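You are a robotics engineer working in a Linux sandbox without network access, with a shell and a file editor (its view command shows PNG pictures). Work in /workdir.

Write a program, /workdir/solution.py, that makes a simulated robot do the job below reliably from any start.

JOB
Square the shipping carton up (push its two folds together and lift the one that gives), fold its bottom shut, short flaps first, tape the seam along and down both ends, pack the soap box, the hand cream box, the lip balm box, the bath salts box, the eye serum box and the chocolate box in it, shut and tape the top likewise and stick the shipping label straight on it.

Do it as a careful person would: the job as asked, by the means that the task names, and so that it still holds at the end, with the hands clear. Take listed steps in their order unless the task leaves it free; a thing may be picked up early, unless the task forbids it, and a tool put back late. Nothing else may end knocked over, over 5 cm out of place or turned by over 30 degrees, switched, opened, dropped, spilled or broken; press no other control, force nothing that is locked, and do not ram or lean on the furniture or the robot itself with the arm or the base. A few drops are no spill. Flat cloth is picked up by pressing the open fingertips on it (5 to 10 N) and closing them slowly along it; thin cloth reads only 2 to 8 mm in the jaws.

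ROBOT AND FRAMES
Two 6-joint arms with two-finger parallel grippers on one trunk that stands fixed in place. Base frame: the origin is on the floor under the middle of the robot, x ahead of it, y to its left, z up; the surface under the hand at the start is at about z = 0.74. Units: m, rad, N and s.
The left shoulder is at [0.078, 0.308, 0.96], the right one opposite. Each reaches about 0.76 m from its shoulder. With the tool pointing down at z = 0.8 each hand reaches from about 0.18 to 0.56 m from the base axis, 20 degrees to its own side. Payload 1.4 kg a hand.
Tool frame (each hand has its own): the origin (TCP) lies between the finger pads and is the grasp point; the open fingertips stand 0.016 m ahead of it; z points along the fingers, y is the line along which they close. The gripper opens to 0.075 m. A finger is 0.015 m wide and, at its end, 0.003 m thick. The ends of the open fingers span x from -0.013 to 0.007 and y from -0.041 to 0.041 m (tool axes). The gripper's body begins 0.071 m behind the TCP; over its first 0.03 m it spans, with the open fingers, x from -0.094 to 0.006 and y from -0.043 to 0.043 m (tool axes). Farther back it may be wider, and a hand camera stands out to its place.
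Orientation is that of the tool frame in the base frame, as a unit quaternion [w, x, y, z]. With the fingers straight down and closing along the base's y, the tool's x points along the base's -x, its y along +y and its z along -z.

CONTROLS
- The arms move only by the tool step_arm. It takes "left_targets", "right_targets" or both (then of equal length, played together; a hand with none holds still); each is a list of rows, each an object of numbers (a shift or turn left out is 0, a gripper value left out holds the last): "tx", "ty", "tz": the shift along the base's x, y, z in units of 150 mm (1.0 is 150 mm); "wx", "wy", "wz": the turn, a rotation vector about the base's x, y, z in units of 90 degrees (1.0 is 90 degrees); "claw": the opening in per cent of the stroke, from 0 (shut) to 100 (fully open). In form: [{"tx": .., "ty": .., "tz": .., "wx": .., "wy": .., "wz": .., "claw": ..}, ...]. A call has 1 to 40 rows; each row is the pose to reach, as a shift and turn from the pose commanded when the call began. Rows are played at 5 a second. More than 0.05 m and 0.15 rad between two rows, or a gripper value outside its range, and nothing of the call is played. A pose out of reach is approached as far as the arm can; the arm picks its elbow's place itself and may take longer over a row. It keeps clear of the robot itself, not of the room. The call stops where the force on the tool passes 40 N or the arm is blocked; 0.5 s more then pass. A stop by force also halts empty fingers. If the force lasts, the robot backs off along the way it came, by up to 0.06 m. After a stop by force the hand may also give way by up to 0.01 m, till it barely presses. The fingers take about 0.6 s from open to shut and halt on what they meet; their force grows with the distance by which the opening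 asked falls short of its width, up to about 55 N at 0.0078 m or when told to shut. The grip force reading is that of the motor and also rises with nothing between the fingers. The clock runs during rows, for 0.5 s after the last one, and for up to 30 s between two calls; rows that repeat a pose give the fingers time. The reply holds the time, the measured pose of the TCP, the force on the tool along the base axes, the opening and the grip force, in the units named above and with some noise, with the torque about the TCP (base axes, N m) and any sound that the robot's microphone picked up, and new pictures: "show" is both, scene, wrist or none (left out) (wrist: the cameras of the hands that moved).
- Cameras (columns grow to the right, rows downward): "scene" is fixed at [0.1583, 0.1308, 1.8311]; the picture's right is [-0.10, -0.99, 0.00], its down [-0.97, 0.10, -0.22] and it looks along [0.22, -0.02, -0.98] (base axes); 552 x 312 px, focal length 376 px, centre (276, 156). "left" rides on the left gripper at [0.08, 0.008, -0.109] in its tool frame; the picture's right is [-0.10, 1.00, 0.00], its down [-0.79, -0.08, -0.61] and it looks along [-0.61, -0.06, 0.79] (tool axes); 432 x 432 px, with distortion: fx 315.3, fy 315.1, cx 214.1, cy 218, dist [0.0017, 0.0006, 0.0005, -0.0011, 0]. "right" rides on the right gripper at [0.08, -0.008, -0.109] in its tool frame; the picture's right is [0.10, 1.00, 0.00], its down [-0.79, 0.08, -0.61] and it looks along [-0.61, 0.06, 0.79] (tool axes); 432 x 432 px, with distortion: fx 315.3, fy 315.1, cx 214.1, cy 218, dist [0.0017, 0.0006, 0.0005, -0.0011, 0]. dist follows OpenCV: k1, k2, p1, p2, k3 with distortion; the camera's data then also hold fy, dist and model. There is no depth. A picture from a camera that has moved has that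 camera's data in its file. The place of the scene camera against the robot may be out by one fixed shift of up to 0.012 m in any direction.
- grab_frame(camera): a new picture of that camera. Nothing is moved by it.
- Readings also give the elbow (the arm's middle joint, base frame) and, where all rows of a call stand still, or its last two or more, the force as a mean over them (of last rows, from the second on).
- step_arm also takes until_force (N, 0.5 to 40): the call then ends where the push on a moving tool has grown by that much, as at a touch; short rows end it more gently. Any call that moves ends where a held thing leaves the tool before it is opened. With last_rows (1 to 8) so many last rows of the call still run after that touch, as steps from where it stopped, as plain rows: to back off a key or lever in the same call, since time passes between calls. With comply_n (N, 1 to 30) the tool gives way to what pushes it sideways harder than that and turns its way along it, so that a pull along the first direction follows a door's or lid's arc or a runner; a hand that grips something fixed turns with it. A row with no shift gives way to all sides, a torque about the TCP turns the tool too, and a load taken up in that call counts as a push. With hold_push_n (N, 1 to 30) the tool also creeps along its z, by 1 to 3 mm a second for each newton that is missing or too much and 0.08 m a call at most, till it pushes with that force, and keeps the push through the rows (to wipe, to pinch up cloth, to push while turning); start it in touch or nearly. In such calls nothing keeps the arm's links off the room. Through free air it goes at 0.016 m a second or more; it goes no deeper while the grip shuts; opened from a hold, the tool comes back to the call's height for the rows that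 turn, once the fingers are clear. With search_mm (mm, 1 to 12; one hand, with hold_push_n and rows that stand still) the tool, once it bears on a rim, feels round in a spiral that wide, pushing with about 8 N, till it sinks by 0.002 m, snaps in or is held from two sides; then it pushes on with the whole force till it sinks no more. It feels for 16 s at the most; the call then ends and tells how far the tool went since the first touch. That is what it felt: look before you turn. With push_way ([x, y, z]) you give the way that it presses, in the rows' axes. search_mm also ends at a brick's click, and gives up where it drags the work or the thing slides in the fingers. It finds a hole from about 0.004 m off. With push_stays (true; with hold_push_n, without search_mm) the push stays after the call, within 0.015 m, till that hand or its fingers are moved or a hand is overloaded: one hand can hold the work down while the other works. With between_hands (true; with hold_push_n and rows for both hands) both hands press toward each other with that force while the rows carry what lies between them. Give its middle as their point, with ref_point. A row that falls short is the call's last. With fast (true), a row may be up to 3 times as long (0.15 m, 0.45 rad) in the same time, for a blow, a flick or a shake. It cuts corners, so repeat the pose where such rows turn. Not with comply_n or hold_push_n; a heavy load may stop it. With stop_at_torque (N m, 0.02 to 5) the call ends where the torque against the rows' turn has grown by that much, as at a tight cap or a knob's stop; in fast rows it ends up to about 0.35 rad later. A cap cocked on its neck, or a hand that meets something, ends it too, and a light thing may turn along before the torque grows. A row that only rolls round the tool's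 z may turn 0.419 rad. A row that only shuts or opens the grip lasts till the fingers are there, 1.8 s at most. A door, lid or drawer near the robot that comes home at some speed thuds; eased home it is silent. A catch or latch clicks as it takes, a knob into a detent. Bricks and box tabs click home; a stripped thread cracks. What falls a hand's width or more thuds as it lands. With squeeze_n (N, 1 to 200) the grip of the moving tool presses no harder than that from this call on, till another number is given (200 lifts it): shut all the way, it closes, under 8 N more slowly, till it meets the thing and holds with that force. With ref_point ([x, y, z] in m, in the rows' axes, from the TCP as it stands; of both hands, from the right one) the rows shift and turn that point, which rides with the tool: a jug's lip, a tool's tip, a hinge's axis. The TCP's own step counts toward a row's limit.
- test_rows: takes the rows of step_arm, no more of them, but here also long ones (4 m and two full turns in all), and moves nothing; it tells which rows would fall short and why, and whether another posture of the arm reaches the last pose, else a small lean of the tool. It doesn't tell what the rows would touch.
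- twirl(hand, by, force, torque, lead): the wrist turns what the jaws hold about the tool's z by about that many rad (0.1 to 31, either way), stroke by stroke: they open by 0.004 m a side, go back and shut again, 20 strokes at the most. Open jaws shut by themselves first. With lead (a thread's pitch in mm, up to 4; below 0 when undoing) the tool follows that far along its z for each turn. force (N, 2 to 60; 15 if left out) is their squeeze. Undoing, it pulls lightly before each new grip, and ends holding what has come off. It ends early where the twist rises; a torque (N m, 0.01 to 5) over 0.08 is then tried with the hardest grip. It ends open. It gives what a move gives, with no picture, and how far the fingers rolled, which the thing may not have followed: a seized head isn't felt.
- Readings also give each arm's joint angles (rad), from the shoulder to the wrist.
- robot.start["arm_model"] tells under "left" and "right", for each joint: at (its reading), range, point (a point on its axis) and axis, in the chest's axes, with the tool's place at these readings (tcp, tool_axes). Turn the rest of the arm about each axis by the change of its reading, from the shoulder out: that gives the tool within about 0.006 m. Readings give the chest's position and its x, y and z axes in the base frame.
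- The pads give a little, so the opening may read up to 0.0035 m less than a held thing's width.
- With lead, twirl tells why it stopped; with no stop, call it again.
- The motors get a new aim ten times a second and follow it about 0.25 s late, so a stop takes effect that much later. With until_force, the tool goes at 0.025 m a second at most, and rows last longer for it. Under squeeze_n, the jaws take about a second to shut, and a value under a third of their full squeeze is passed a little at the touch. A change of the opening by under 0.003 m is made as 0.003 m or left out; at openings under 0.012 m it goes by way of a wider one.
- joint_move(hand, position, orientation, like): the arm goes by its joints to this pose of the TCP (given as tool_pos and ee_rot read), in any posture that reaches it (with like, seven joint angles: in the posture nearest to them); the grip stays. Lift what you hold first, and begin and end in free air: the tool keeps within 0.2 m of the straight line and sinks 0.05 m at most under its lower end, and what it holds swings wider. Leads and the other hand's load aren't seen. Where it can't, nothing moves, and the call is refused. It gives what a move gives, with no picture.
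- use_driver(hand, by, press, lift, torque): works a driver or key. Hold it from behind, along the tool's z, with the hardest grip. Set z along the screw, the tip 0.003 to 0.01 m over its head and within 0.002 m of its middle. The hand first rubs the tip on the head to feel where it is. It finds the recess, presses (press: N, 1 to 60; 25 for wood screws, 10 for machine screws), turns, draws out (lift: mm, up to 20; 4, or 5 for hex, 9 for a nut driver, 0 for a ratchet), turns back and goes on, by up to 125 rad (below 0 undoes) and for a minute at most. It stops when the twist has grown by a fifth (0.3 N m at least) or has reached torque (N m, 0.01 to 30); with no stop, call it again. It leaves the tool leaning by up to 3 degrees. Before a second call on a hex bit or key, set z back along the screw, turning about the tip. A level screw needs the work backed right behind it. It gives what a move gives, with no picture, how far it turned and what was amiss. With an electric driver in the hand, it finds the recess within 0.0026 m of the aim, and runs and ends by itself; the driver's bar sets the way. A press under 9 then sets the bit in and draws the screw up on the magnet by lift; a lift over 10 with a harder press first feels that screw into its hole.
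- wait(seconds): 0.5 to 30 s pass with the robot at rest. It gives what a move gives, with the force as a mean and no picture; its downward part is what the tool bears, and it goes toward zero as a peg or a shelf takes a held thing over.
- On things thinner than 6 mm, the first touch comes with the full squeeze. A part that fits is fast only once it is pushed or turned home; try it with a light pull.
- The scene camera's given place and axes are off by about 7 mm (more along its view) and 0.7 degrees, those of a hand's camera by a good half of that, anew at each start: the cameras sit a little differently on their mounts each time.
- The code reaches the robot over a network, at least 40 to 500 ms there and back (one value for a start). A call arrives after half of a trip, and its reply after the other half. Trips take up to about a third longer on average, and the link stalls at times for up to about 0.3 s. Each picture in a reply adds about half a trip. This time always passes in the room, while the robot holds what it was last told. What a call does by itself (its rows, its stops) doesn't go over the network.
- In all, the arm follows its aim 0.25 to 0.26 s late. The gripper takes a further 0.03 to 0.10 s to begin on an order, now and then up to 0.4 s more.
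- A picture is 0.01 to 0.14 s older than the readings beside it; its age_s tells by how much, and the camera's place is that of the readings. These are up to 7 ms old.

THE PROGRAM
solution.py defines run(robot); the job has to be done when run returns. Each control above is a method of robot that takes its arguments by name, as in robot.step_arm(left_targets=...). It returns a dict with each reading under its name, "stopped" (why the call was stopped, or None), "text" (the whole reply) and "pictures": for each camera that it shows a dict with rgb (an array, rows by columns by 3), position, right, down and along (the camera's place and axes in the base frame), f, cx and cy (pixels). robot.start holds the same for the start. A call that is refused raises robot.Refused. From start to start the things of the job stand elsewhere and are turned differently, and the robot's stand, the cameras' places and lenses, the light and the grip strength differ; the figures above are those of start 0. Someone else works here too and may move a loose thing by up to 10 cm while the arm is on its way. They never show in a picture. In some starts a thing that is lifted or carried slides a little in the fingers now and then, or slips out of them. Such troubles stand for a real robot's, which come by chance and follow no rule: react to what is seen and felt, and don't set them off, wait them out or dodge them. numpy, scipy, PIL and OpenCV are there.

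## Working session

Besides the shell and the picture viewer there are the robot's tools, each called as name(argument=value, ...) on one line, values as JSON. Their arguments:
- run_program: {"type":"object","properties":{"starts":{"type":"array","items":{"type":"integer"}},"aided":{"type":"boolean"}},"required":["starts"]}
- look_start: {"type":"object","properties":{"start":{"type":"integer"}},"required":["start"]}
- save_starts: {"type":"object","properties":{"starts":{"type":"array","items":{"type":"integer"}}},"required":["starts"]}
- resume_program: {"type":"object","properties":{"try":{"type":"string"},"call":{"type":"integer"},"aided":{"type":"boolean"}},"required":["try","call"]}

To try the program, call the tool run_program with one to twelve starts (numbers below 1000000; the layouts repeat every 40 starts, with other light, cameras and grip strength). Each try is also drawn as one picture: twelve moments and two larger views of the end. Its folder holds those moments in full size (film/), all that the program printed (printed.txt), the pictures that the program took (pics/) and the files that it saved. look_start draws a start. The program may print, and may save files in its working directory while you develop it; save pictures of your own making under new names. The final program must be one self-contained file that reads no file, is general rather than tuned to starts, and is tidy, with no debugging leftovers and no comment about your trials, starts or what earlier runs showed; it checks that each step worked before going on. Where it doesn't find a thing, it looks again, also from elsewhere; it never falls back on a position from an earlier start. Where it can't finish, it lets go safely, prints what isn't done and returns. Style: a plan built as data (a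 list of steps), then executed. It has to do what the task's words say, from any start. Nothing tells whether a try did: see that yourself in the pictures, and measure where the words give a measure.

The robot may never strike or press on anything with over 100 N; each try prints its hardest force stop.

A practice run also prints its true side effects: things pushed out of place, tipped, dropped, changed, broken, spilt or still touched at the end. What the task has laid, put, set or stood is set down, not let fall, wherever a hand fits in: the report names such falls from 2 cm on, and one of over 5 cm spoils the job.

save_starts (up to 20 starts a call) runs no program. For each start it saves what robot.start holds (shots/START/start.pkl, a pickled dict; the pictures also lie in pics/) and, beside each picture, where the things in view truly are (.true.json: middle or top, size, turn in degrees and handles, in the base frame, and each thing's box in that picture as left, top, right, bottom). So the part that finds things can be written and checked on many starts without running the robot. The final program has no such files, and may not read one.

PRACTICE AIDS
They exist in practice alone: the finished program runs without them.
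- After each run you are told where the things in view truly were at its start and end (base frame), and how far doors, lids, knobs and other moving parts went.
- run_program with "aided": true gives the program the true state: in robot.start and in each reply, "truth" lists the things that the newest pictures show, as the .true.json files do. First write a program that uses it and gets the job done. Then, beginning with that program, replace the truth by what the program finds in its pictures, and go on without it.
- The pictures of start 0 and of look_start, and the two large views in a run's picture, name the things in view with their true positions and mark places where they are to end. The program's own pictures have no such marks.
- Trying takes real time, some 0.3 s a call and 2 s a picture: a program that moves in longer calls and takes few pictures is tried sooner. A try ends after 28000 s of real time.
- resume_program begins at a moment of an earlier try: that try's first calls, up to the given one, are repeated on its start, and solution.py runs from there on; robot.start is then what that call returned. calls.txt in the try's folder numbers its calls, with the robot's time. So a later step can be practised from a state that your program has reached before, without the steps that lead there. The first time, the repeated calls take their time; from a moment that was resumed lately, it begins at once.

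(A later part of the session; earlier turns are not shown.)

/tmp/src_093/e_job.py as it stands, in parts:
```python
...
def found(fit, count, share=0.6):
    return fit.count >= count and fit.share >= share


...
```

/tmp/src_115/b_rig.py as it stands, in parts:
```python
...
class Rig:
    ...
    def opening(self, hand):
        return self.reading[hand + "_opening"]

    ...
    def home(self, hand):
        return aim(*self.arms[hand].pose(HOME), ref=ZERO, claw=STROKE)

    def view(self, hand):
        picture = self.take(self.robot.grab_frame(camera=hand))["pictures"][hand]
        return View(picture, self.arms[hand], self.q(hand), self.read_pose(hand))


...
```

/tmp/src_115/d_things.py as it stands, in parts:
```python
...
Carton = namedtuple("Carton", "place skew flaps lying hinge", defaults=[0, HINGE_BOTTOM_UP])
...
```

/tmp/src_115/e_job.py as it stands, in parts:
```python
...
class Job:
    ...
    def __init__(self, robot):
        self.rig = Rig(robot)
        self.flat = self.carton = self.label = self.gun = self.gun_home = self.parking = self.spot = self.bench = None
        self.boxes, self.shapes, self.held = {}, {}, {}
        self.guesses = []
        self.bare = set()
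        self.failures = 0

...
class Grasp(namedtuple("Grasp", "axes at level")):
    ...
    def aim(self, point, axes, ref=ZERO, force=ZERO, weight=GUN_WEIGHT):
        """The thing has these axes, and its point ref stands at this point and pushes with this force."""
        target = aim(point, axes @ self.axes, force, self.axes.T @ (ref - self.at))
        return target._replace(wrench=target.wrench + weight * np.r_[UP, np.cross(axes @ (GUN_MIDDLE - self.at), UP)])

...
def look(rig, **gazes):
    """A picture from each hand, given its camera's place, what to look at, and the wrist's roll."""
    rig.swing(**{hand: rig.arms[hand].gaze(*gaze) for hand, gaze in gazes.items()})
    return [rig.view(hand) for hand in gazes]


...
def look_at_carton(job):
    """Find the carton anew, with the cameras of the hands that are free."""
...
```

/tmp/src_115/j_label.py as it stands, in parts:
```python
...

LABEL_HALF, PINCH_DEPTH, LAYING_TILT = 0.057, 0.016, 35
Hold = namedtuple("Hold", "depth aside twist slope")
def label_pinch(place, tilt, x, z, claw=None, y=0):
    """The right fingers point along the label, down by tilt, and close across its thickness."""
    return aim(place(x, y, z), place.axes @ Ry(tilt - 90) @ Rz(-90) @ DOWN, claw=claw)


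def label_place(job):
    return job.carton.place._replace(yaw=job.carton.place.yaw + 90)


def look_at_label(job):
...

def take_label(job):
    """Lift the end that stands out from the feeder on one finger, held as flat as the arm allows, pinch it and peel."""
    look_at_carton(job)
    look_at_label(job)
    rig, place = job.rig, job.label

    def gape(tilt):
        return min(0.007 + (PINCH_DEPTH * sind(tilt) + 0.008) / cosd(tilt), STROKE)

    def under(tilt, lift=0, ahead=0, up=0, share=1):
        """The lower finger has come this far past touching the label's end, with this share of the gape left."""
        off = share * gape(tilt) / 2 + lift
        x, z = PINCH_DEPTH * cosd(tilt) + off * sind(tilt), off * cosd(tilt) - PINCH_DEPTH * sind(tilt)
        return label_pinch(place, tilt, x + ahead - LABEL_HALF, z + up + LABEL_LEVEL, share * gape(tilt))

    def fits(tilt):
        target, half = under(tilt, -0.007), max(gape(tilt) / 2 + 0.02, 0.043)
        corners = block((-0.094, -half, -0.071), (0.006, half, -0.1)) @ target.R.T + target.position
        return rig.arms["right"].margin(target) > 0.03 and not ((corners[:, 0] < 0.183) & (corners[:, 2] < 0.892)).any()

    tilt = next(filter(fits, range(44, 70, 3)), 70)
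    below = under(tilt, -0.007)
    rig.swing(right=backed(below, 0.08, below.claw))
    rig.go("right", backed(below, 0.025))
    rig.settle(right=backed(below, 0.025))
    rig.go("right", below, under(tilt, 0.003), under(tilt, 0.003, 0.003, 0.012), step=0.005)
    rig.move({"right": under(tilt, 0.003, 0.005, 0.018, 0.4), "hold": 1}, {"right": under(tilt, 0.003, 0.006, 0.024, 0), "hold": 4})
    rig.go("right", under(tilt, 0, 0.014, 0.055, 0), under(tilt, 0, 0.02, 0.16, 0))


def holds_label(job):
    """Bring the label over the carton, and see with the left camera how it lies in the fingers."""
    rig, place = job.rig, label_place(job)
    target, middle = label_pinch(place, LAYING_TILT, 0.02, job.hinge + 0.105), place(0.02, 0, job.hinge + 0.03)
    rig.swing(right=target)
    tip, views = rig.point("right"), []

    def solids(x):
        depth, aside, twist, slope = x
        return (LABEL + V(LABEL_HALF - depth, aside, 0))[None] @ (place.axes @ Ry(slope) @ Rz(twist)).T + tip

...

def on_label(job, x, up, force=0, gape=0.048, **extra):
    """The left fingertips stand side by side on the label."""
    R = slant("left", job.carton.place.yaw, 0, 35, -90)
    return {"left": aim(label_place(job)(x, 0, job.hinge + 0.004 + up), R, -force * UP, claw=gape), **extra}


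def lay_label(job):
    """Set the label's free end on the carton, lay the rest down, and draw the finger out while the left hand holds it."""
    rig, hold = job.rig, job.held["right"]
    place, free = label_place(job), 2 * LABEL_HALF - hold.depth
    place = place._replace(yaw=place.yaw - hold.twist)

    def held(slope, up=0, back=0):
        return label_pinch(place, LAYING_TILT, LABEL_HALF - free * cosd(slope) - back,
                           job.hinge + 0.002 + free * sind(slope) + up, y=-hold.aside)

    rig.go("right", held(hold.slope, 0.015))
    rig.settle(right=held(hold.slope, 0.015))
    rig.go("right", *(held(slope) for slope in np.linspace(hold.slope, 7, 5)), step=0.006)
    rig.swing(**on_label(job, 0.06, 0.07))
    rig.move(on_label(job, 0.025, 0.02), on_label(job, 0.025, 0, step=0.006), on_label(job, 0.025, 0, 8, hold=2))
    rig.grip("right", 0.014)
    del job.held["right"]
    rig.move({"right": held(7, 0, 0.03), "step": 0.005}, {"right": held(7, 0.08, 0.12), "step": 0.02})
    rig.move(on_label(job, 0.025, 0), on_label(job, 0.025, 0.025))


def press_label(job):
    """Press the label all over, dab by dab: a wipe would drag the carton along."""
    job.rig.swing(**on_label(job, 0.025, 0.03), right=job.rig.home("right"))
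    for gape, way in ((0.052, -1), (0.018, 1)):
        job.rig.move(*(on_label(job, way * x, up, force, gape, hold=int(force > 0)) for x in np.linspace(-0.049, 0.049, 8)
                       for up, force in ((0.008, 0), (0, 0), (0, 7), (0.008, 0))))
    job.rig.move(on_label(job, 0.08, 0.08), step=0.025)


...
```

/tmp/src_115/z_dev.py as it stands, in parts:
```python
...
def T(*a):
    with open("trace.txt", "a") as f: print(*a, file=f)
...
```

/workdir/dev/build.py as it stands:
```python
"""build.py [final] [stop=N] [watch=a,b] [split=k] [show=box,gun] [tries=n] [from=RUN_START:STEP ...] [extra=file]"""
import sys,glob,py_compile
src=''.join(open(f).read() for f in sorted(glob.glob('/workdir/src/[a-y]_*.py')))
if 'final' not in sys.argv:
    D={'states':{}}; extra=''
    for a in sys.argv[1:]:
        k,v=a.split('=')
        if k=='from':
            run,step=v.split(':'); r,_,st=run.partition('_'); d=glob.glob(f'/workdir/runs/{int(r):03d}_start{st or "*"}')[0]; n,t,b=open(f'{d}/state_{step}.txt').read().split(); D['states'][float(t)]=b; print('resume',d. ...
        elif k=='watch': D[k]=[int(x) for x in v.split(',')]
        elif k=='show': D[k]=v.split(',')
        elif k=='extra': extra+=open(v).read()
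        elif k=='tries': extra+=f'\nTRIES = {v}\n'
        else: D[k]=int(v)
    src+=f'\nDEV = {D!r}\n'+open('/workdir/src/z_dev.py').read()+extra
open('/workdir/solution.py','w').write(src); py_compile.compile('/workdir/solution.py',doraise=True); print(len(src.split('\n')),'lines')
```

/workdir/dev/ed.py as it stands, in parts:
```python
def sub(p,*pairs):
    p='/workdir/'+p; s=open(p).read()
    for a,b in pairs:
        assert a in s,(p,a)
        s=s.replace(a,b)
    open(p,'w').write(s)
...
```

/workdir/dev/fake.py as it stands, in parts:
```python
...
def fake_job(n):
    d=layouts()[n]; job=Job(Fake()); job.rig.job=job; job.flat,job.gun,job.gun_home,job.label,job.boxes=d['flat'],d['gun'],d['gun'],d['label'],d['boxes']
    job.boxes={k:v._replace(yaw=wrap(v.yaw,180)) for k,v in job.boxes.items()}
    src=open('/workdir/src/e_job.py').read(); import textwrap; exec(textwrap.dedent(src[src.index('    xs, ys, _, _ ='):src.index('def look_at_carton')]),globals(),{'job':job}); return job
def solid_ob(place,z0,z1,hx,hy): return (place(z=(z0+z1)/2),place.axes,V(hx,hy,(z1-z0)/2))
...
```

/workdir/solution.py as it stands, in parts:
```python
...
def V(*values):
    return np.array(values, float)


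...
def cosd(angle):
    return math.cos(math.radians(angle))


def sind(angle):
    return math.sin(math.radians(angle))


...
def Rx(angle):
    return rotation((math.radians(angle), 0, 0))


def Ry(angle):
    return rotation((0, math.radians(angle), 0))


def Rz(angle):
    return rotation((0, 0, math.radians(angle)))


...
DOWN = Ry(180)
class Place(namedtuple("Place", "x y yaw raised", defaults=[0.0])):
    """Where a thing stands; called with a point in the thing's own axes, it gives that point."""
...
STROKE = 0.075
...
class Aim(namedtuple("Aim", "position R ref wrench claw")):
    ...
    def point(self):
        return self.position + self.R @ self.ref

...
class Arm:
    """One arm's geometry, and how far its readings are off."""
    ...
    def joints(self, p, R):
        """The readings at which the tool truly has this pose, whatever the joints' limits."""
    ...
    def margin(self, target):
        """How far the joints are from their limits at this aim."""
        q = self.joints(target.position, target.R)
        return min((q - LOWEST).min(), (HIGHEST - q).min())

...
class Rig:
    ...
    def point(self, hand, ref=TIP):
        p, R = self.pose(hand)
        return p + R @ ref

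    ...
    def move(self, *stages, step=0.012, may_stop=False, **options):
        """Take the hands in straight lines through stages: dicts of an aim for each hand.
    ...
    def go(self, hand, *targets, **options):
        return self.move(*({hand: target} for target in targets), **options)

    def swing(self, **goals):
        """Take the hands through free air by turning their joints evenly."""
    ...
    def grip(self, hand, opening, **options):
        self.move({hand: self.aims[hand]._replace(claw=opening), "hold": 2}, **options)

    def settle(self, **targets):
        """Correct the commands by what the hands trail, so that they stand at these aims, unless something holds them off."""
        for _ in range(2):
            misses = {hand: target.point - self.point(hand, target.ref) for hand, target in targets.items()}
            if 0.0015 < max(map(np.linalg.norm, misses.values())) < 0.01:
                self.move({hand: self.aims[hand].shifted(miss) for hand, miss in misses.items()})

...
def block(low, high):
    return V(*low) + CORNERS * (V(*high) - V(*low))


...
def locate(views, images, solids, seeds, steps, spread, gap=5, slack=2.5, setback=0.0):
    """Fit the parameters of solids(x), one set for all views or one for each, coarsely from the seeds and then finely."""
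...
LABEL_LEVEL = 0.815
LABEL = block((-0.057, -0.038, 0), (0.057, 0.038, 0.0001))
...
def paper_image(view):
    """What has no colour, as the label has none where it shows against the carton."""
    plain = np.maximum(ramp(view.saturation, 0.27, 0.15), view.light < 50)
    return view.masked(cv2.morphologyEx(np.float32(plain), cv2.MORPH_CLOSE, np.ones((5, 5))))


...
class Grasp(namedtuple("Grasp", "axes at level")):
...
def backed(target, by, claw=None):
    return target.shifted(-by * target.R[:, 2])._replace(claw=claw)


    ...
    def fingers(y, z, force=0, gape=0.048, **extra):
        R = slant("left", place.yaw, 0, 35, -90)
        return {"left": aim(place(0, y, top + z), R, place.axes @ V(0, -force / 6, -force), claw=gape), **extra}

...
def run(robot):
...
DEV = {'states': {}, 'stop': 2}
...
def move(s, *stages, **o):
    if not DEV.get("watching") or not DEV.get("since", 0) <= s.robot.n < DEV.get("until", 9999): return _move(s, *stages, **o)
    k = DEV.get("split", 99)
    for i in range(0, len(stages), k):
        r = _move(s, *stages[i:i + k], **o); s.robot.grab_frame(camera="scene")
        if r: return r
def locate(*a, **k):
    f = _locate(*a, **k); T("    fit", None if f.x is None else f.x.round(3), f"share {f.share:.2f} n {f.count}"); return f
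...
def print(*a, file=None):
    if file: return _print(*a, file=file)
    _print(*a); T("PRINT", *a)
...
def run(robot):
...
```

```bash
cd /workdir && cat > /tmp/e.py <<'EOF'
exec(open('dev/ed.py').read())
s=open('src/j_label.py').read()
a=s.index('LABEL_HALF, PINCH_DEPTH'); b=s.index('def label_place')
s=s[:a]+'''PINCH_DEPTH, SAG = 0.016, 12
Hold = namedtuple("Hold", "depth aside twist slope")


class Approach(namedtuple("Approach", "turn roll half aside bank laying_tilt")):
    """The right fingers point along the label but for turn, at an edge that is half from its middle, and aside of that."""

    def frame(self, place):
        return place._replace(yaw=place.yaw + self.turn)

    def axes(self, place, tilt, bank=0):
        """The fingers point down by tilt and close across the label's thickness."""
        return self.frame(place).axes @ Rx(-bank) @ Ry(tilt - 90) @ Rz(self.roll) @ DOWN

    def pinch(self, place, x, y, z):
        return aim(self.frame(place)(x, y, z), self.axes(place, self.laying_tilt))


END_ON, SIDE_ON = Approach(0, -90, 0.057, 0, 0, 35), Approach(-90, 90, 0.038, 0.048, 25, 25)


'''+s[b:]
a=s.index('def take_label'); b=s.index('def on_label')
s=s[:a]+'''def take_label(job):
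    """Lift the end that stands out from the feeder on one finger, held as flat as the arm allows, pinch it and peel.

    Where the robot leaves no room behind that end, the finger goes under it from the side.
    """
    look_at_carton(job)
    look_at_label(job)
    rig, place = job.rig, job.label
    way = job.approach = END_ON if place(-END_ON.half)[0] > 0.222 else SIDE_ON
    edge, slack = way.frame(place)(-way.half, -way.aside, LABEL_LEVEL), 0.007 + 0.007 * sind(way.bank)

    def gape(tilt):
        return min(slack + (PINCH_DEPTH * sind(tilt) + slack + 0.001) / cosd(tilt), STROKE)

    def under(tilt, lift=0, ahead=0, up=0, share=1):
        """The lower finger has come this far past touching the label's edge, with this share of the gape left."""
        R, off = way.axes(place, tilt, way.bank), share * gape(tilt) / 2 + lift
        return aim(edge + place.axes @ V(ahead, 0, up) + R @ V(0, -sind(way.roll) * off, PINCH_DEPTH), R, claw=share * gape(tilt))

    def fits(tilt):
        target, half = under(tilt, -slack), max(gape(tilt) / 2 + 0.02, 0.043)
        corners = block((-0.094, -half, -0.071), (0.006, half, -0.1)) @ target.R.T + target.position
        return rig.arms["right"].margin(target) > 0.03 and not ((corners[:, 0] < 0.183) & (corners[:, 2] < 0.892)).any()

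    hooking, tilt = (44, 20) if way is SIDE_ON else 2 * (next(filter(fits, range(44, 70, 3)), 70),)
    below = under(hooking, -slack)
    rig.swing(right=backed(below, 0.08, below.claw))
    rig.go("right", backed(below, 0.025))
    rig.settle(right=backed(below, 0.025))
    rig.go("right", below, under(hooking, 0.003), under(hooking, 0.003, 0.003, 0.012), step=0.005)
    rig.move({"right": under(tilt, 0.003, 0.005, 0.018, 0.4), "hold": 1}, {"right": under(tilt, 0.003, 0.006, 0.024, 0), "hold": 4})
    rig.go("right", under(tilt, 0, 0.014, 0.055, 0), under(tilt, 0, 0.02, 0.16, 0))


def holds_label(job):
    """Bring the label over the carton, and see with the left camera how it lies in the fingers."""
    rig, way, place = job.rig, job.approach, label_place(job)
    rig.swing(right=way.pinch(place, 0.02, -way.aside, job.hinge + 0.105))
    tip, middle, views = rig.point("right"), place(0.02, 0, job.hinge + 0.03), []

    def solids(x):
        depth, aside, twist, slope = x
        axes = way.frame(place).axes @ Ry(slope) @ Rz(twist) @ Rx(SAG * sind(way.turn))
        return (LABEL @ Rz(way.turn) + V(way.half - depth, aside, 0))[None] @ axes.T + tip

    usual = V(PINCH_DEPTH, way.aside, 0, way.laying_tilt + SAG * cosd(way.turn))
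    for eye in (V(-0.06, 0.17, 0.25), V(-0.1, 0.2, 0.22)):
        views += look(rig, left=(middle + eye, middle, -50))
        fit = locate(views, [paper_image(view) for view in views], solids, [usual], (0.004, 0.004, 3, 0), (0.01, 0.01, 10, 5))
        if found(fit, 50, 0.5):
            job.held["right"] = Hold(*fit.x)
            return True
    return False


'''+s[b:]
a=s.index('def lay_label'); b=s.index('def press_label')
s=s[:a]+'''def lay_label(job):
    """Set the label's free edge on the carton, lay the rest down, and draw the finger out while the left hand holds it."""
    if "right" not in job.held:
        return
    rig, way, hold = job.rig, job.approach, job.held["right"]
    place, free = label_place(job), 2 * way.half - hold.depth
    place, last = place._replace(yaw=place.yaw - hold.twist), math.degrees(0.012 / free)

    def held(slope, up=0, back=0):
        return way.pinch(place, way.half - free * cosd(slope) - back, -hold.aside, job.hinge + 0.002 + free * sind(slope) + up)

    above = held(hold.slope, 0.015 + way.aside / 2)
    rig.go("right", above)
    rig.settle(right=above)
    rig.go("right", *(held(slope) for slope in np.linspace(hold.slope, last, 5)), step=0.006)
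    rig.swing(**on_label(job, 0.06, 0.07))
    rig.move(on_label(job, 0.025, 0.02), on_label(job, 0.025, 0, step=0.006), on_label(job, 0.025, 0, 8, hold=2))
    rig.grip("right", 0.014)
    del job.held["right"]
    rig.move({"right": held(last, 0, 0.03), "step": 0.005}, {"right": held(last, 0.08, 2 * way.half), "step": 0.02})
    rig.move(on_label(job, 0.025, 0), on_label(job, 0.025, 0.025))


'''+s[b:]
open('src/j_label.py','w').write(s)
sub('src/e_job.py',("self.gun_home = self.parking = self.spot = self.bench = None\n","self.gun_home = None\n        self.parking = self.spot = self.bench = self.approach = None\n"))
EOF
python3 /tmp/e.py; python3 dev/lint.py; grep -n "LABEL_HALF\|LAYING_TILT\|label_pinch" src/*.py | cut -c1-120; grep -n "^class Carton\|^Carton\|^class Place" -A6 src/*.py | cut -d- -f3- | cut -c1-150 | head -24
cat > /tmp/chk.py <<'EOF'
import importlib.util, numpy as np, subprocess
def load(p):
    sp=importlib.util.spec_from_file_location('m',p); m=importlib.util.module_from_spec(sp); sp.loader.exec_module(m); return m
subprocess.run('python3 dev/build.py final',shell=True)
n=load('solution.py'); o=load('/tmp/solution_115.py')
arm=n.Arm('right')
print('bank check', np.round(n.SIDE_ON.axes(n.Place(0,0,0),44,25)-n.Ry(25)@n.Rz(-90)@n.Ry(-46)@n.Rz(90)@n.DOWN,6).any())
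print('same', np.allclose(n.END_ON.pinch(n.Place(.4,.1,100),.02,.01,.9).position,o.label_pinch(o.Place(.4,.1,100),35,.02,.9,y=.01).position))
for c in ((0.42,0.11,21),(0.41,0.04,7),(0.44,0.1,17),(0.40,0.04,22),(0.42,0.06,-5),(0.47,0.12,10)):
    pl=n.Place(c[0],c[1],c[2]+90); r=[]
    for x,z in ((0.02,0.943),(-0.02,0.852),(-0.05,0.852),(-0.096,0.93)):
        t=n.SIDE_ON.pinch(pl,x,-0.048,z); q=arm.joints(t.position,t.R); r.append((round(float(arm.margin(t)),2),int(np.argmin(np.minimum(q-n.LOWEST,n.HIGHEST-q))),np.round(t.position-0.185*t.R[:,2],2).tolist()))
    print(c,r)
EOF
python3 /tmp/chk.py
```

```text
src/a_base.py:82:class Place(namedtuple("Place", "x y yaw raised", defaults=[0.0])):
    """Where a thing stands; called with a point in the thing's own axes, it gives that point."""

    def __call__(self, x=0.0, y=0.0, z=0.0):
        return self.carry(V(x, y, z))

    @property

src/d_things.py:68:Carton = namedtuple("Carton", "place skew flaps lying hinge", defaults=[0, HINGE_BOTTOM_UP])


def carton_solids(x, hinge, lying=0):
    """Walls and upper flaps for x: place, skew, and how far the left, right, far and near flaps lean in."""
    along, across = V(0, 1, 0), Rz(x[3]) @ V(1, 0, 0)
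    sides = ((HALF_LENGTH * along, across, HALF_WIDTH, 0.004), (-HALF_LENGTH * along, -across, HALF_WIDTH, 0.004),
2330 lines
bank check False
same True
(0.42, 0.11, 21) [(0.78, 5, [0.29, 0.01, 1.03]), (0.82, 5, [0.25, -0.01, 0.94]), (0.82, 2, [0.22, -0.02, 0.94]), (0.75, 2, [0.18, -0.03, 1.01])]
(0.41, 0.04, 7) [(0.76, 4, [0.25, -0.03, 1.03]), (0.69, 4, [0.22, -0.03, 0.94]), (0.63, 4, [0.19, -0.04, 0.94]), (0.55, 4, [0.14, -0.04, 1.01])]
(0.44, 0.1, 17) [(0.8, 5, [0.3, 0.01, 1.03]), (0.84, 5, [0.26, -0.01, 0.94]), (0.82, 4, [0.23, -0.01, 0.94]), (0.75, 4, [0.19, -0.03, 1.01])]
(0.4, 0.04, 22) [(0.73, 5, [0.27, -0.07, 1.03]), (0.59, 2, [0.23, -0.08, 0.94]), (0.49, 2, [0.2, -0.09, 0.94]), (0.44, 2, [0.16, -0.11, 1.01])]
(0.42, 0.06, -5) [(0.56, 4, [0.25, 0.03, 1.03]), (0.51, 4, [0.21, 0.03, 0.94]), (0.47, 4, [0.18, 0.03, 0.94]), (0.42, 4, [0.14, 0.04, 1.01])]
(0.47, 0.12, 10) [(0.82, 4, [0.32, 0.04, 1.03]), (0.77, 4, [0.28, 0.04, 0.94]), (0.72, 4, [0.25, 0.03, 0.94]), (0.65, 4, [0.2, 0.02, 1.01])]
```

```bash
cd /workdir && cat > /tmp/x36.py <<'EOF'

def _after(job):
    global look_at_carton
    rig = job.rig
    look_at_carton = lambda job: []
    job.carton = Carton(Place(0.49, 0.08, 10), 0, (90,) * 4, 0, 0.749)
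    go, move = rig.go, rig.move
    def spy_move(*a, **k):
        r = move(*a, **k)
        T("MV", np.round(rig.point("right"), 3), np.round(rig.aims["right"].point, 3), rig.opening("right"), rig.reading["right_contact_force"])
        if spy_move.on: rig.view("right")
        return r
    spy_move.on = True
    rig.move = spy_move
    try:
        rig.swing(left=rig.home("left"))
        take_label(job)
        spy_move.on = False
        ok = holds_label(job)
        print("holds", ok, job.held)
        if not ok: job.held["right"] = Hold(0.016, 0.048, 0, 28)
        spy_move.on = True
        lay_label(job)
        spy_move.on = False
        rig.swing(right=rig.home("right"))
        look(rig, left=(V(0.42, 0.25, 1.0), V(0.49, 0.08, 0.75), -50))
    except Exception: print(_tb.format_exc()[-300:])
DEV["after"] = _after
EOF
python3 dev/build.py stop=2 extra=/tmp/x36.py
```

```text
2464 lines
```

run_program(starts=[36], aided=true)

```text
start 36: the program ran to its end; ended at 122 s after 64 calls; force stops 0; side effects: none; picture: runs/117_start36/film.png
truly, at the start (base frame, m): soap box middle [0.26, 0.433, 0.754], turned -80.0 degrees; shipping carton inside top [0.369, 0.231, 0.818], turned -120.0 degrees; hand cream box middle [0.25, 0.535, 0.755], turned -87.0 degrees; lip balm box middle [0.388, 0.446, 0.752], turned -66.0 degrees; bath salts box middle [0.377, 0.553, 0.756], turned -55.0 degrees; eye serum box middle [0.502, 0.381, 0.756], turned -103.0 degrees; chocolate box middle [0.503, 0.547, 0.751], turned -77.0 degrees; shipping label middle [0.252, -0.309, 0.815], turned -96.0 degrees; shipping carton back wall middle [0.329, 0.08, 0.751], turned to 178.0 degrees (shut 90.0, open 0.0); shipping carton back bottom flap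 middle [0.255, 0.124, 0.751], turned to 0.0 degrees (shut 90.0, open 0.0); shipping carton back top flap middle [0.404, 0.037, 0.751], turned to 0.0 degrees (shut 90.0, open 0.0); shipping carton front bottom flap middle [0.33, 0.253, 0.742], turned to 0.0 degrees (shut 90.0, open 0.0); shipping carton left wall middle [0.423, 0.24, 0.748], turned to 2.0 degrees (shut 90.0, open 0.0); shipping carton left bottom flap middle [0.352, 0.282, 0.748], turned to 0.0 degrees (shut 90.0, open 0.0); shipping carton front top flap middle [0.479, 0.166, 0.742], turned to 0.0 degrees (shut 90.0, open 0.0); shipping carton left top flap middle [0.494, 0.198, 0.748], turned to 0.0 degrees (shut 90.0, open 0.0)
truly, at the end (base frame, m): soap box middle [0.26, 0.433, 0.754], turned -80.0 degrees; shipping carton inside top [0.368, 0.231, 0.819], turned -120.0 degrees; hand cream box middle [0.25, 0.535, 0.755], turned -87.0 degrees; lip balm box middle [0.388, 0.446, 0.752], turned -66.0 degrees; bath salts box middle [0.377, 0.553, 0.756], turned -55.0 degrees; eye serum box middle [0.502, 0.381, 0.756], turned -103.0 degrees; chocolate box middle [0.503, 0.547, 0.751], turned -77.0 degrees; shipping label middle [0.251, -0.312, 0.815], turned -94.0 degrees; shipping carton front top flap middle [0.479, 0.166, 0.742], turned to 0.0 degrees (shut 90.0, open 0.0); shipping carton left top flap middle [0.493, 0.198, 0.748], turned to 0.0 degrees (shut 90.0, open 0.0); shipping carton left wall middle [0.422, 0.24, 0.748], turned to 2.0 degrees (shut 90.0, open 0.0); shipping carton back top flap middle [0.403, 0.037, 0.751], turned to 0.5 degrees (shut 90.0, open 0.0); shipping carton back wall middle [0.329, 0.081, 0.751], turned to 178.0 degrees (shut 90.0, open 0.0); shipping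 carton right top flap middle [0.382, 0.009, 0.744], turned to -0.1 degrees (shut 90.0, open 0.0); shipping carton left bottom flap middle [0.351, 0.282, 0.748], turned to 0.0 degrees (shut 90.0, open 0.0); shipping carton front bottom flap middle [0.33, 0.254, 0.742], turned to 0.0 degrees (shut 90.0, open 0.0)
truly, parts that move: shipping carton back wall turns from 90 (shut) to 0 (open) degrees: 178 at the start, 178 to 178 on the way, 178 at the end; shipping carton back bottom flap turns from 90 (shut) to 0 (open) degrees: 0 at the start, 0 to 0 on the way, 0 at the end; shipping carton back top flap turns from 90 (shut) to 0 (open) degrees: 0 at the start, 0 to 0.6 on the way, 0.5 at the end; shipping carton front bottom flap turns from 90 (shut) to 0 (open) degrees: 0 at the start, 0 to 0 on the way, 0 at the end; shipping carton left wall turns from 90 (shut) to 0 (open) degrees: 2 at the start, 2 to 2 on the way, 2 at the end; shipping carton left bottom flap turns from 90 (shut) to 0 (open) degrees: 0 at the start, 0 to 0 on the way, 0 at the end; shipping carton front top flap turns from 90 (shut) to 0 (open) degrees: 0 at the start, 0 to 0 on the way, 0 at the end; shipping carton left top flap turns from 90 (shut) to 0 (open) degrees: 0 at the start, 0 to 0 on the way, 0 at the end
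stopped 29 62
holds False {}
```

```bash
cd /workdir; grep -a "MV" runs/117_start36/trace.txt | cut -c1-140; cat > dev/last.py <<'EOF'
import sys,glob
from PIL import Image, ImageDraw
fs=sorted(glob.glob(sys.argv[1]+'/pics/*.png'),key=lambda s:int(s.split('/')[-1].split('_')[0]))[-int(sys.argv[2]):]
W=260; S=Image.new('RGB',(W*5,W*((len(fs)+4)//5)))
for i,f in enumerate(fs):
    S.paste(Image.open(f).convert('RGB').resize((W,W)),(i%5*W,i//5*W)); ImageDraw.Draw(S).text((i%5*W+3,i//5*W+3),f.split('/')[-1],fill='red')
S.save('/tmp/a.png')
EOF
rm -f /tmp/a.png; python3 dev/last.py runs/117_start36 15
```

```text
MV [ 0.211 -0.264  0.828] [ 0.212 -0.265  0.827] 0.0409 [1.0, 0.6, 0.5]
MV [ 0.203 -0.276  0.818] [ 0.209 -0.292  0.832] 0.0415 [-2.9, 5.0, -2.9]
MV [ 0.21  -0.281  0.835] [ 0.21  -0.28   0.837] 0.0 [1.0, -0.2, -0.8]
MV [ 0.223 -0.282  0.967] [ 0.222 -0.28   0.97 ] 0.0 [0.2, 0.3, -1.3]
MV [0.484 0.031 0.822] [0.484 0.03  0.818] 0.0 [0.4, 0.1, 0.2]
MV [0.483 0.03  0.818] [0.483 0.029 0.815] 0.0 [0.2, -0.1, 0.8]
MV [0.478 0.029 0.765] [0.478 0.029 0.763] 0.0 [0.9, -0.2, -0.3]
MV [0.478 0.029 0.765] [0.478 0.029 0.763] 0.0 [-1.0, -0.4, 0.7]
MV [0.478 0.029 0.765] [0.478 0.029 0.763] 0.0139 [0.2, 0.1, 0.6]
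MV [0.404 0.016 0.841] [0.403 0.016 0.843] 0.0139 [1.4, 1.6, -1.0]
MV [0.404 0.016 0.842] [0.403 0.016 0.843] 0.0139 [1.0, 1.0, -1.6]
```

View /tmp/a.png

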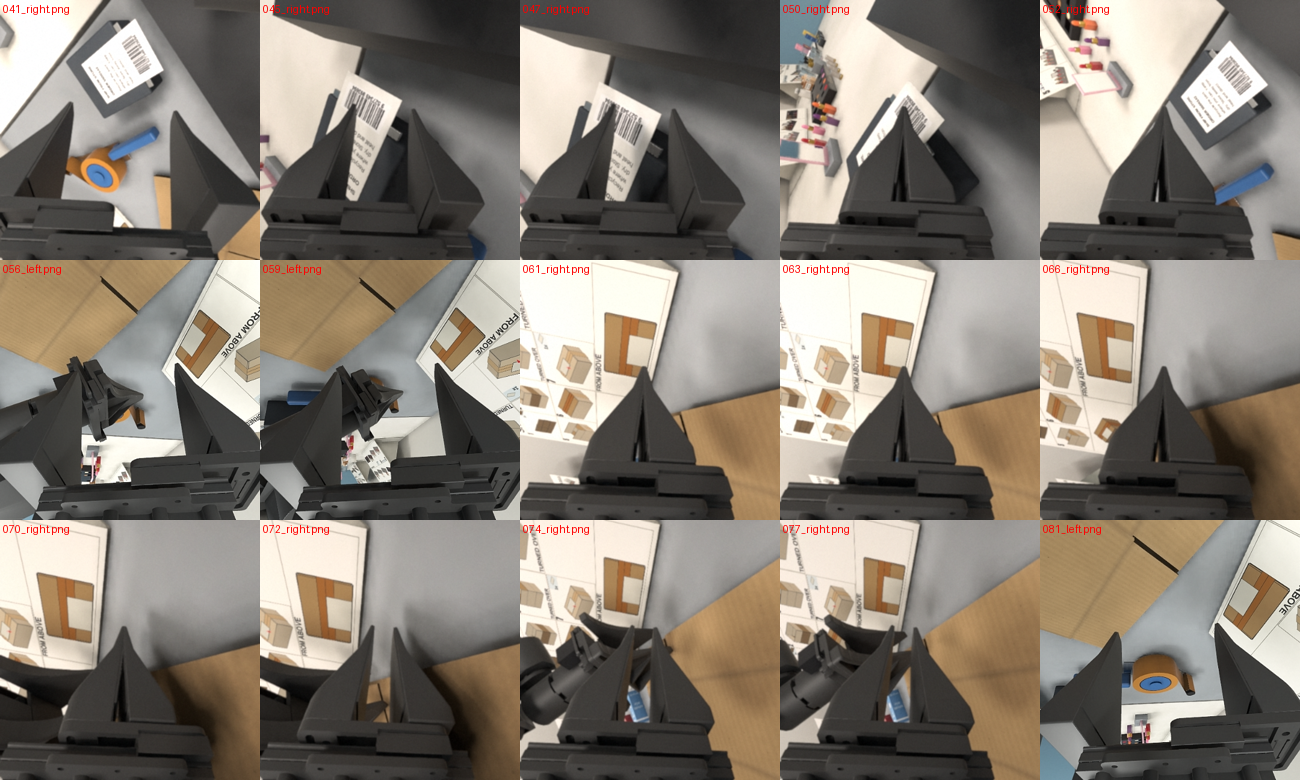

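```bash
cd /workdir && python3 -c "
from PIL import Image
d='runs/117_start36/pics/'
import numpy as np
def g(f,box):
    a=np.asarray(Image.open(d+f).convert('RGB').crop(box).resize((440,440),Image.LANCZOS))/255.
    return Image.fromarray((a**0.55*255).astype('uint8'))
S=Image.new('RGB',(1320,880))
for i,(f,b) in enumerate([('041_right.png',(90,10,300,220)),('045_right.png',(90,100,330,340)),('047_right.png',(90,100,330,340)),('050_right.png',(120,110,360,350)),('052_right.png',(200,50,410,260))]): S.paste(g(f,b),(i%3*440,i//3*440))
S.save('/tmp/a.png')"; grep -a -i "feeder" runs/117_start36/trace.txt | head -3 | cut -c1-200; python3 - <<'EOF'
import glob,json
for f in glob.glob('/workdir/shots/*/pics/*.true.json'):
    r=[x for x in json.load(open(f))['things'] if x['name']=='label feeder']
    if r: print(r[0]); break
EOF
```

```text
(no output)
```

View /tmp/a.png

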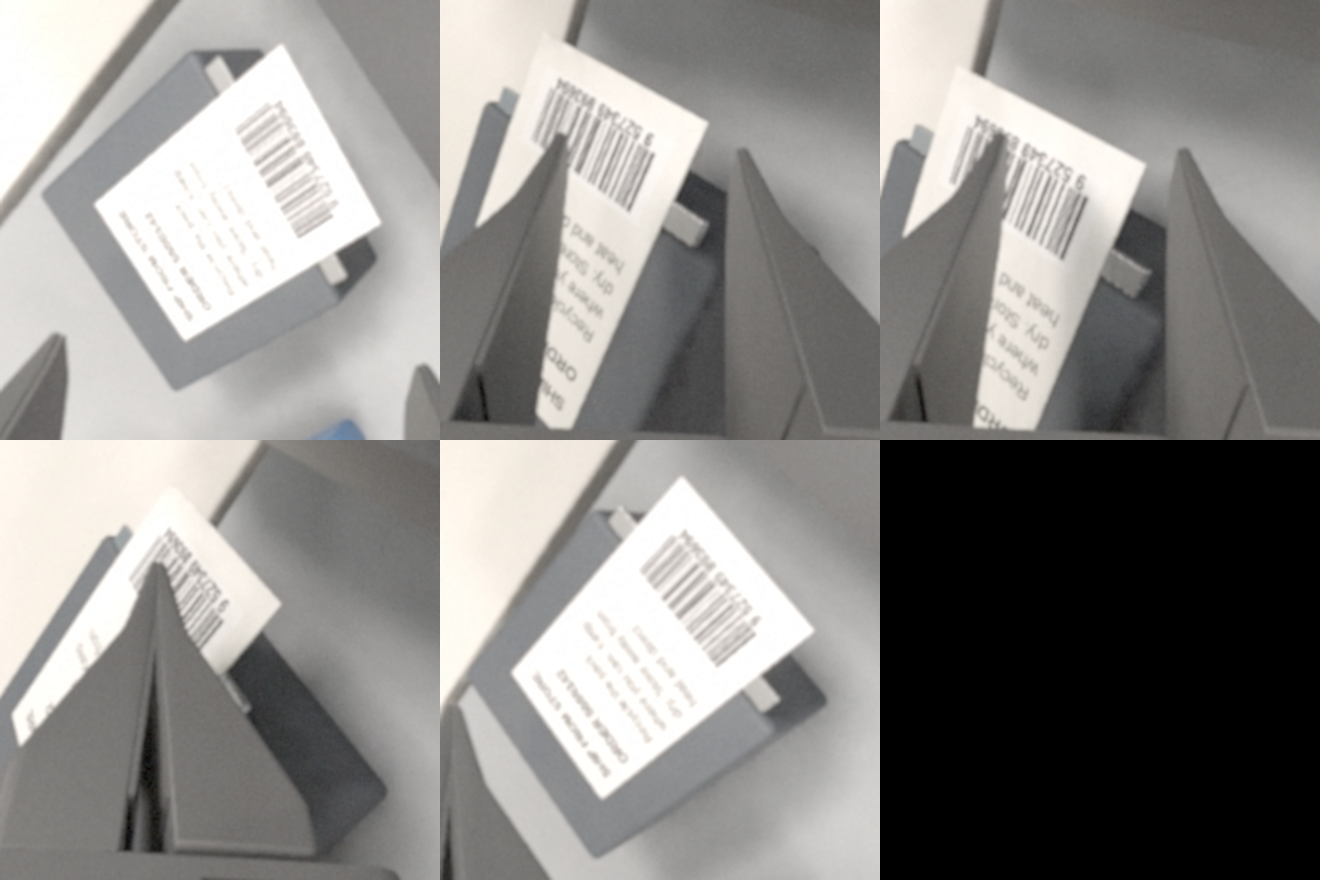

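```bash
cd /workdir && cat > /tmp/e.py <<'EOF'
exec(open('dev/ed.py').read())
sub('src/j_label.py',
("turn roll half aside bank laying_tilt","turn roll half aside laying_tilt"),
("def axes(self, place, tilt, bank=0):","def axes(self, place, tilt):"),
(".axes @ Rx(-bank) @ Ry(tilt - 90)",".axes @ Ry(tilt - 90)"),
("Approach(0, -90, 0.057, 0, 0, 35), Approach(-90, 90, 0.038, 0.048, 25, 25)","Approach(0, -90, 0.057, 0, 35), Approach(-90, 90, 0.038, 0.055, 25)"),
("edge, slack = way.frame(place)(-way.half, -way.aside, LABEL_LEVEL), 0.007 + 0.007 * sind(way.bank)","edge, onward = way.frame(place)(-way.half, -way.aside, LABEL_LEVEL), way.aside / 10"),
("min(slack + (PINCH_DEPTH * sind(tilt) + slack + 0.001) / cosd(tilt), STROKE)","min(0.007 + (PINCH_DEPTH * sind(tilt) + 0.008) / cosd(tilt), STROKE)"),
("way.axes(place, tilt, way.bank)","way.axes(place, tilt)"),
("under(tilt, -slack)","under(tilt, -0.007)"),("under(hooking, -slack)","under(hooking, -0.007)"),
("(44, 20) if","(56, 35) if"),
("""    rig.move({"right": under(tilt, 0.003, 0.005, 0.018, 0.4), "hold": 1}, {"right": under(tilt, 0.003, 0.006, 0.024, 0), "hold": 4})""",
"""    rig.move({"right": under(tilt, 0.003, 0.005 + onward, 0.018, 0.4), "hold": 1},
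             {"right": under(tilt, 0.003, 0.006 + onward, 0.024, 0), "hold": 4})"""))
EOF
python3 /tmp/e.py; python3 dev/lint.py; sed -i 's/if not ok: job.held\["right"\] = Hold(0.016, 0.048, 0, 28)/if not ok: return/; s/^        r = move(\*a, \*\*k)/        if spy_move.on and len(a) > 1 and "left" not in a[0]:\n            for s in a: spy_move(s, **k)\n            return\n        r = move(*a, **k)/' /tmp/x36.py; python3 dev/build.py stop=2 extra=/tmp/x36.py
```

```text
2468 lines
```

run_program(starts=[36,76], aided=true)

```text
start 36: the program ran to its end; ended at 100 s after 54 calls; force stops 0; side effects: order label is still touched; picture: runs/118_start36/film.png
truly, at the start (base frame, m): soap box middle [0.26, 0.433, 0.754], turned -80.0 degrees; shipping carton inside top [0.369, 0.231, 0.818], turned -120.0 degrees; hand cream box middle [0.25, 0.535, 0.755], turned -87.0 degrees; lip balm box middle [0.388, 0.446, 0.752], turned -66.0 degrees; bath salts box middle [0.377, 0.553, 0.756], turned -55.0 degrees; eye serum box middle [0.502, 0.381, 0.756], turned -103.0 degrees; chocolate box middle [0.503, 0.547, 0.751], turned -77.0 degrees; shipping label middle [0.252, -0.309, 0.815], turned -96.0 degrees; shipping carton back wall middle [0.329, 0.08, 0.751], turned to 178.0 degrees (shut 90.0, open 0.0); shipping carton back bottom flap middle [0.255, 0.124, 0.751], turned to 0.0 degrees (shut 90.0, open 0.0); shipping carton back top flap middle [0.404, 0.037, 0.751], turned to 0.0 degrees (shut 90.0, open 0.0); shipping carton front bottom flap middle [0.33, 0.253, 0.742], turned to 0.0 degrees (shut 90.0, open 0.0); shipping carton left wall middle [0.423, 0.24, 0.748], turned to 2.0 degrees (shut 90.0, open 0.0); shipping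 carton left bottom flap middle [0.352, 0.282, 0.748], turned to 0.0 degrees (shut 90.0, open 0.0); shipping carton front top flap middle [0.479, 0.166, 0.742], turned to 0.0 degrees (shut 90.0, open 0.0); shipping carton left top flap middle [0.494, 0.198, 0.748], turned to 0.0 degrees (shut 90.0, open 0.0)
truly, at the end (base frame, m): soap box middle [0.26, 0.433, 0.754], turned -80.0 degrees; shipping carton inside top [0.369, 0.231, 0.818], turned -120.0 degrees; hand cream box middle [0.25, 0.535, 0.755], turned -87.0 degrees; lip balm box middle [0.388, 0.446, 0.752], turned -66.0 degrees; bath salts box middle [0.377, 0.553, 0.756], turned -55.0 degrees; eye serum box middle [0.502, 0.381, 0.756], turned -103.0 degrees; chocolate box middle [0.503, 0.547, 0.751], turned -77.0 degrees; shipping label middle [0.524, 0.073, 0.833], turned 9.0 degrees; shipping carton back top flap middle [0.404, 0.037, 0.751], turned to 0.0 degrees (shut 90.0, open 0.0); shipping carton front top flap middle [0.479, 0.166, 0.742], turned to 0.0 degrees (shut 90.0, open 0.0); shipping carton left wall middle [0.423, 0.24, 0.748], turned to 2.0 degrees (shut 90.0, open 0.0); shipping carton left top flap middle [0.494, 0.198, 0.748], turned to 0.0 degrees (shut 90.0, open 0.0); blue tape gun middle [0.448, -0.159, 0.769], turned 0.0 degrees; shipping carton back wall middle [0.329, 0.08, 0.751], turned to 178.0 degrees (shut 90.0, open 0.0); shipping carton left bottom flap middle [0.352, 0.282, 0.748], turned to 0.0 degrees (shut 90.0, open 0.0); shipping carton front bottom flap middle [0.33, 0.253, 0.742], turned to 0.0 degrees (shut 90.0, open 0.0)
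truly, parts that move: shipping carton back wall turns from 90 (shut) to 0 (open) degrees: 178 at the start, 178 to 178 on the way, 178 at the end; shipping carton back bottom flap turns from 90 (shut) to 0 (open) degrees: 0 at the start, 0 to 0 on the way, 0 at the end; shipping carton back top flap turns from 90 (shut) to 0 (open) degrees: 0 at the start, 0 to 0 on the way, 0 at the end; shipping carton front bottom flap turns from 90 (shut) to 0 (open) degrees: 0 at the start, 0 to 0 on the way, 0 at the end; shipping carton left wall turns from 90 (shut) to 0 (open) degrees: 2 at the start, 2 to 2 on the way, 2 at the end; shipping carton left bottom flap turns from 90 (shut) to 0 (open) degrees: 0 at the start, 0 to 0 on the way, 0 at the end; shipping carton front top flap turns from 90 (shut) to 0 (open) degrees: 0 at the start, 0 to 0 on the way, 0 at the end; shipping carton left top flap turns from 90 (shut) to 0 (open) degrees: 0 at the start, 0 to 0 on the way, 0 at the end
stopped 29 63
holds False {}

start 76: the program ran to its end; ended at 102 s after 58 calls; force stops 0; side effects: order label is still touched; picture: runs/118_start76/film.png
truly, at the start (base frame, m): shipping carton middle [0.405, 0.21, 0.742], turned -120.0 degrees; soap box middle [0.26, 0.433, 0.754], turned -80.0 degrees; shipping carton inside top [0.368, 0.231, 0.818], turned -120.0 degrees; hand cream box middle [0.25, 0.535, 0.755], turned -87.0 degrees; lip balm box middle [0.388, 0.446, 0.752], turned -66.0 degrees; bath salts box middle [0.377, 0.553, 0.756], turned -55.0 degrees; eye serum box middle [0.502, 0.381, 0.756], turned -103.0 degrees; chocolate box middle [0.503, 0.548, 0.751], turned -77.0 degrees; shipping label middle [0.252, -0.309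, 0.815], turned -96.0 degrees; shipping carton right wall middle [0.311, 0.05, 0.744], turned to 2.0 degrees (shut 90.0, open 0.0); shipping carton back wall middle [0.329, 0.081, 0.751], turned to 178.0 degrees (shut 90.0, open 0.0); shipping carton right top flap middle [0.382, 0.009, 0.744], turned to -0.0 degrees (shut 90.0, open 0.0); shipping carton back bottom flap middle [0.255, 0.124, 0.751], turned to 0.0 degrees (shut 90.0, open 0.0); shipping carton back top flap middle [0.404, 0.037, 0.751], turned to 0.0 degrees (shut 90.0, open 0.0); flat cocoa foundation bottle middle [0.38, 0.76, 0.787], turned -99.0 degrees; blue tape gun middle [0.448, -0.159, 0.769], turned 0.0 degrees
truly, at the end (base frame, m): soap box middle [0.26, 0.433, 0.754], turned -80.0 degrees; shipping carton inside top [0.368, 0.231, 0.818], turned -120.0 degrees; hand cream box middle [0.25, 0.535, 0.755], turned -87.0 degrees; lip balm box middle [0.388, 0.446, 0.752], turned -66.0 degrees; bath salts box middle [0.377, 0.553, 0.756], turned -55.0 degrees; eye serum box middle [0.502, 0.381, 0.756], turned -103.0 degrees; chocolate box middle [0.503, 0.548, 0.751], turned -77.0 degrees; shipping label middle [0.527, 0.069, 0.837], turned 9.0 degrees; shipping carton back top flap middle [0.404, 0.037, 0.751], turned to 0.0 degrees (shut 90.0, open 0.0); shipping carton left wall middle [0.423, 0.24, 0.748], turned to 2.0 degrees (shut 90.0, open 0.0); shipping carton front top flap middle [0.479, 0.166, 0.742], turned to 0.0 degrees (shut 90.0, open 0.0); shipping carton left top flap middle [0.494, 0.199, 0.748], turned to 0.0 degrees (shut 90.0, open 0.0); blue tape gun middle [0.448, -0.159, 0.769], turned 0.0 degrees; shipping carton back wall middle [0.329, 0.081, 0.751], turned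 to 178.0 degrees (shut 90.0, open 0.0); shipping carton left bottom flap middle [0.351, 0.282, 0.748], turned to 0.0 degrees (shut 90.0, open 0.0); shipping carton front bottom flap middle [0.33, 0.254, 0.742], turned to 0.0 degrees (shut 90.0, open 0.0)
truly, parts that move: shipping carton right wall turns from 90 (shut) to 0 (open) degrees: 2 at the start, 2 to 2 on the way, 2 at the end; shipping carton back wall turns from 90 (shut) to 0 (open) degrees: 178 at the start, 178 to 178 on the way, 178 at the end; shipping carton right top flap turns from 90 (shut) to 0 (open) degrees: -0 at the start, -0 to -0 on the way, -0 at the end; shipping carton back bottom flap turns from 90 (shut) to 0 (open) degrees: 0 at the start, 0 to 0 on the way, 0 at the end; shipping carton back top flap turns from 90 (shut) to 0 (open) degrees: 0 at the start, 0 to 0 on the way, 0 at the end; shipping carton front bottom flap turns from 90 (shut) to 0 (open) degrees: 0 at the start, 0 to 0 on the way, 0 at the end; shipping carton left bottom flap turns from 90 (shut) to 0 (open) degrees: 0 at the start, 0 to 0 on the way, 0 at the end; shipping carton left wall turns from 90 (shut) to 0 (open) degrees: 2 at the start, 2 to 2 on the way, 2 at the end
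stopped 29 62
holds False {}
```

```bash
cd /workdir; grep -a "MV" runs/118_start36/trace.txt | cut -c1-140 | head -12; rm -f /tmp/a.png; python3 dev/last.py runs/118_start36 20
```

```text
MV [ 0.198 -0.27   0.832] [ 0.197 -0.271  0.831] 0.0449 [-1.0, 0.9, 1.7]
MV [ 0.195 -0.285  0.811] [ 0.196 -0.285  0.81 ] 0.0449 [-1.5, -1.1, 0.1]
MV [ 0.195 -0.29   0.816] [ 0.195 -0.293  0.816] 0.0449 [0.5, 0.3, -0.1]
MV [ 0.196 -0.293  0.826] [ 0.198 -0.293  0.828] 0.0449 [0.2, 0.4, -1.3]
MV [ 0.206 -0.282  0.831] [ 0.207 -0.282  0.831] 0.011 [0.0, -1.1, 0.6]
MV [ 0.205 -0.28   0.834] [ 0.208 -0.279  0.832] 0.0 [-0.1, 0.7, -0.1]
MV [ 0.211 -0.278  0.86 ] [ 0.211 -0.278  0.861] 0.0 [2.8, 0.7, -0.5]
MV [ 0.218 -0.279  0.964] [ 0.217 -0.278  0.966] 0.0 [-0.1, -0.4, -0.5]
```

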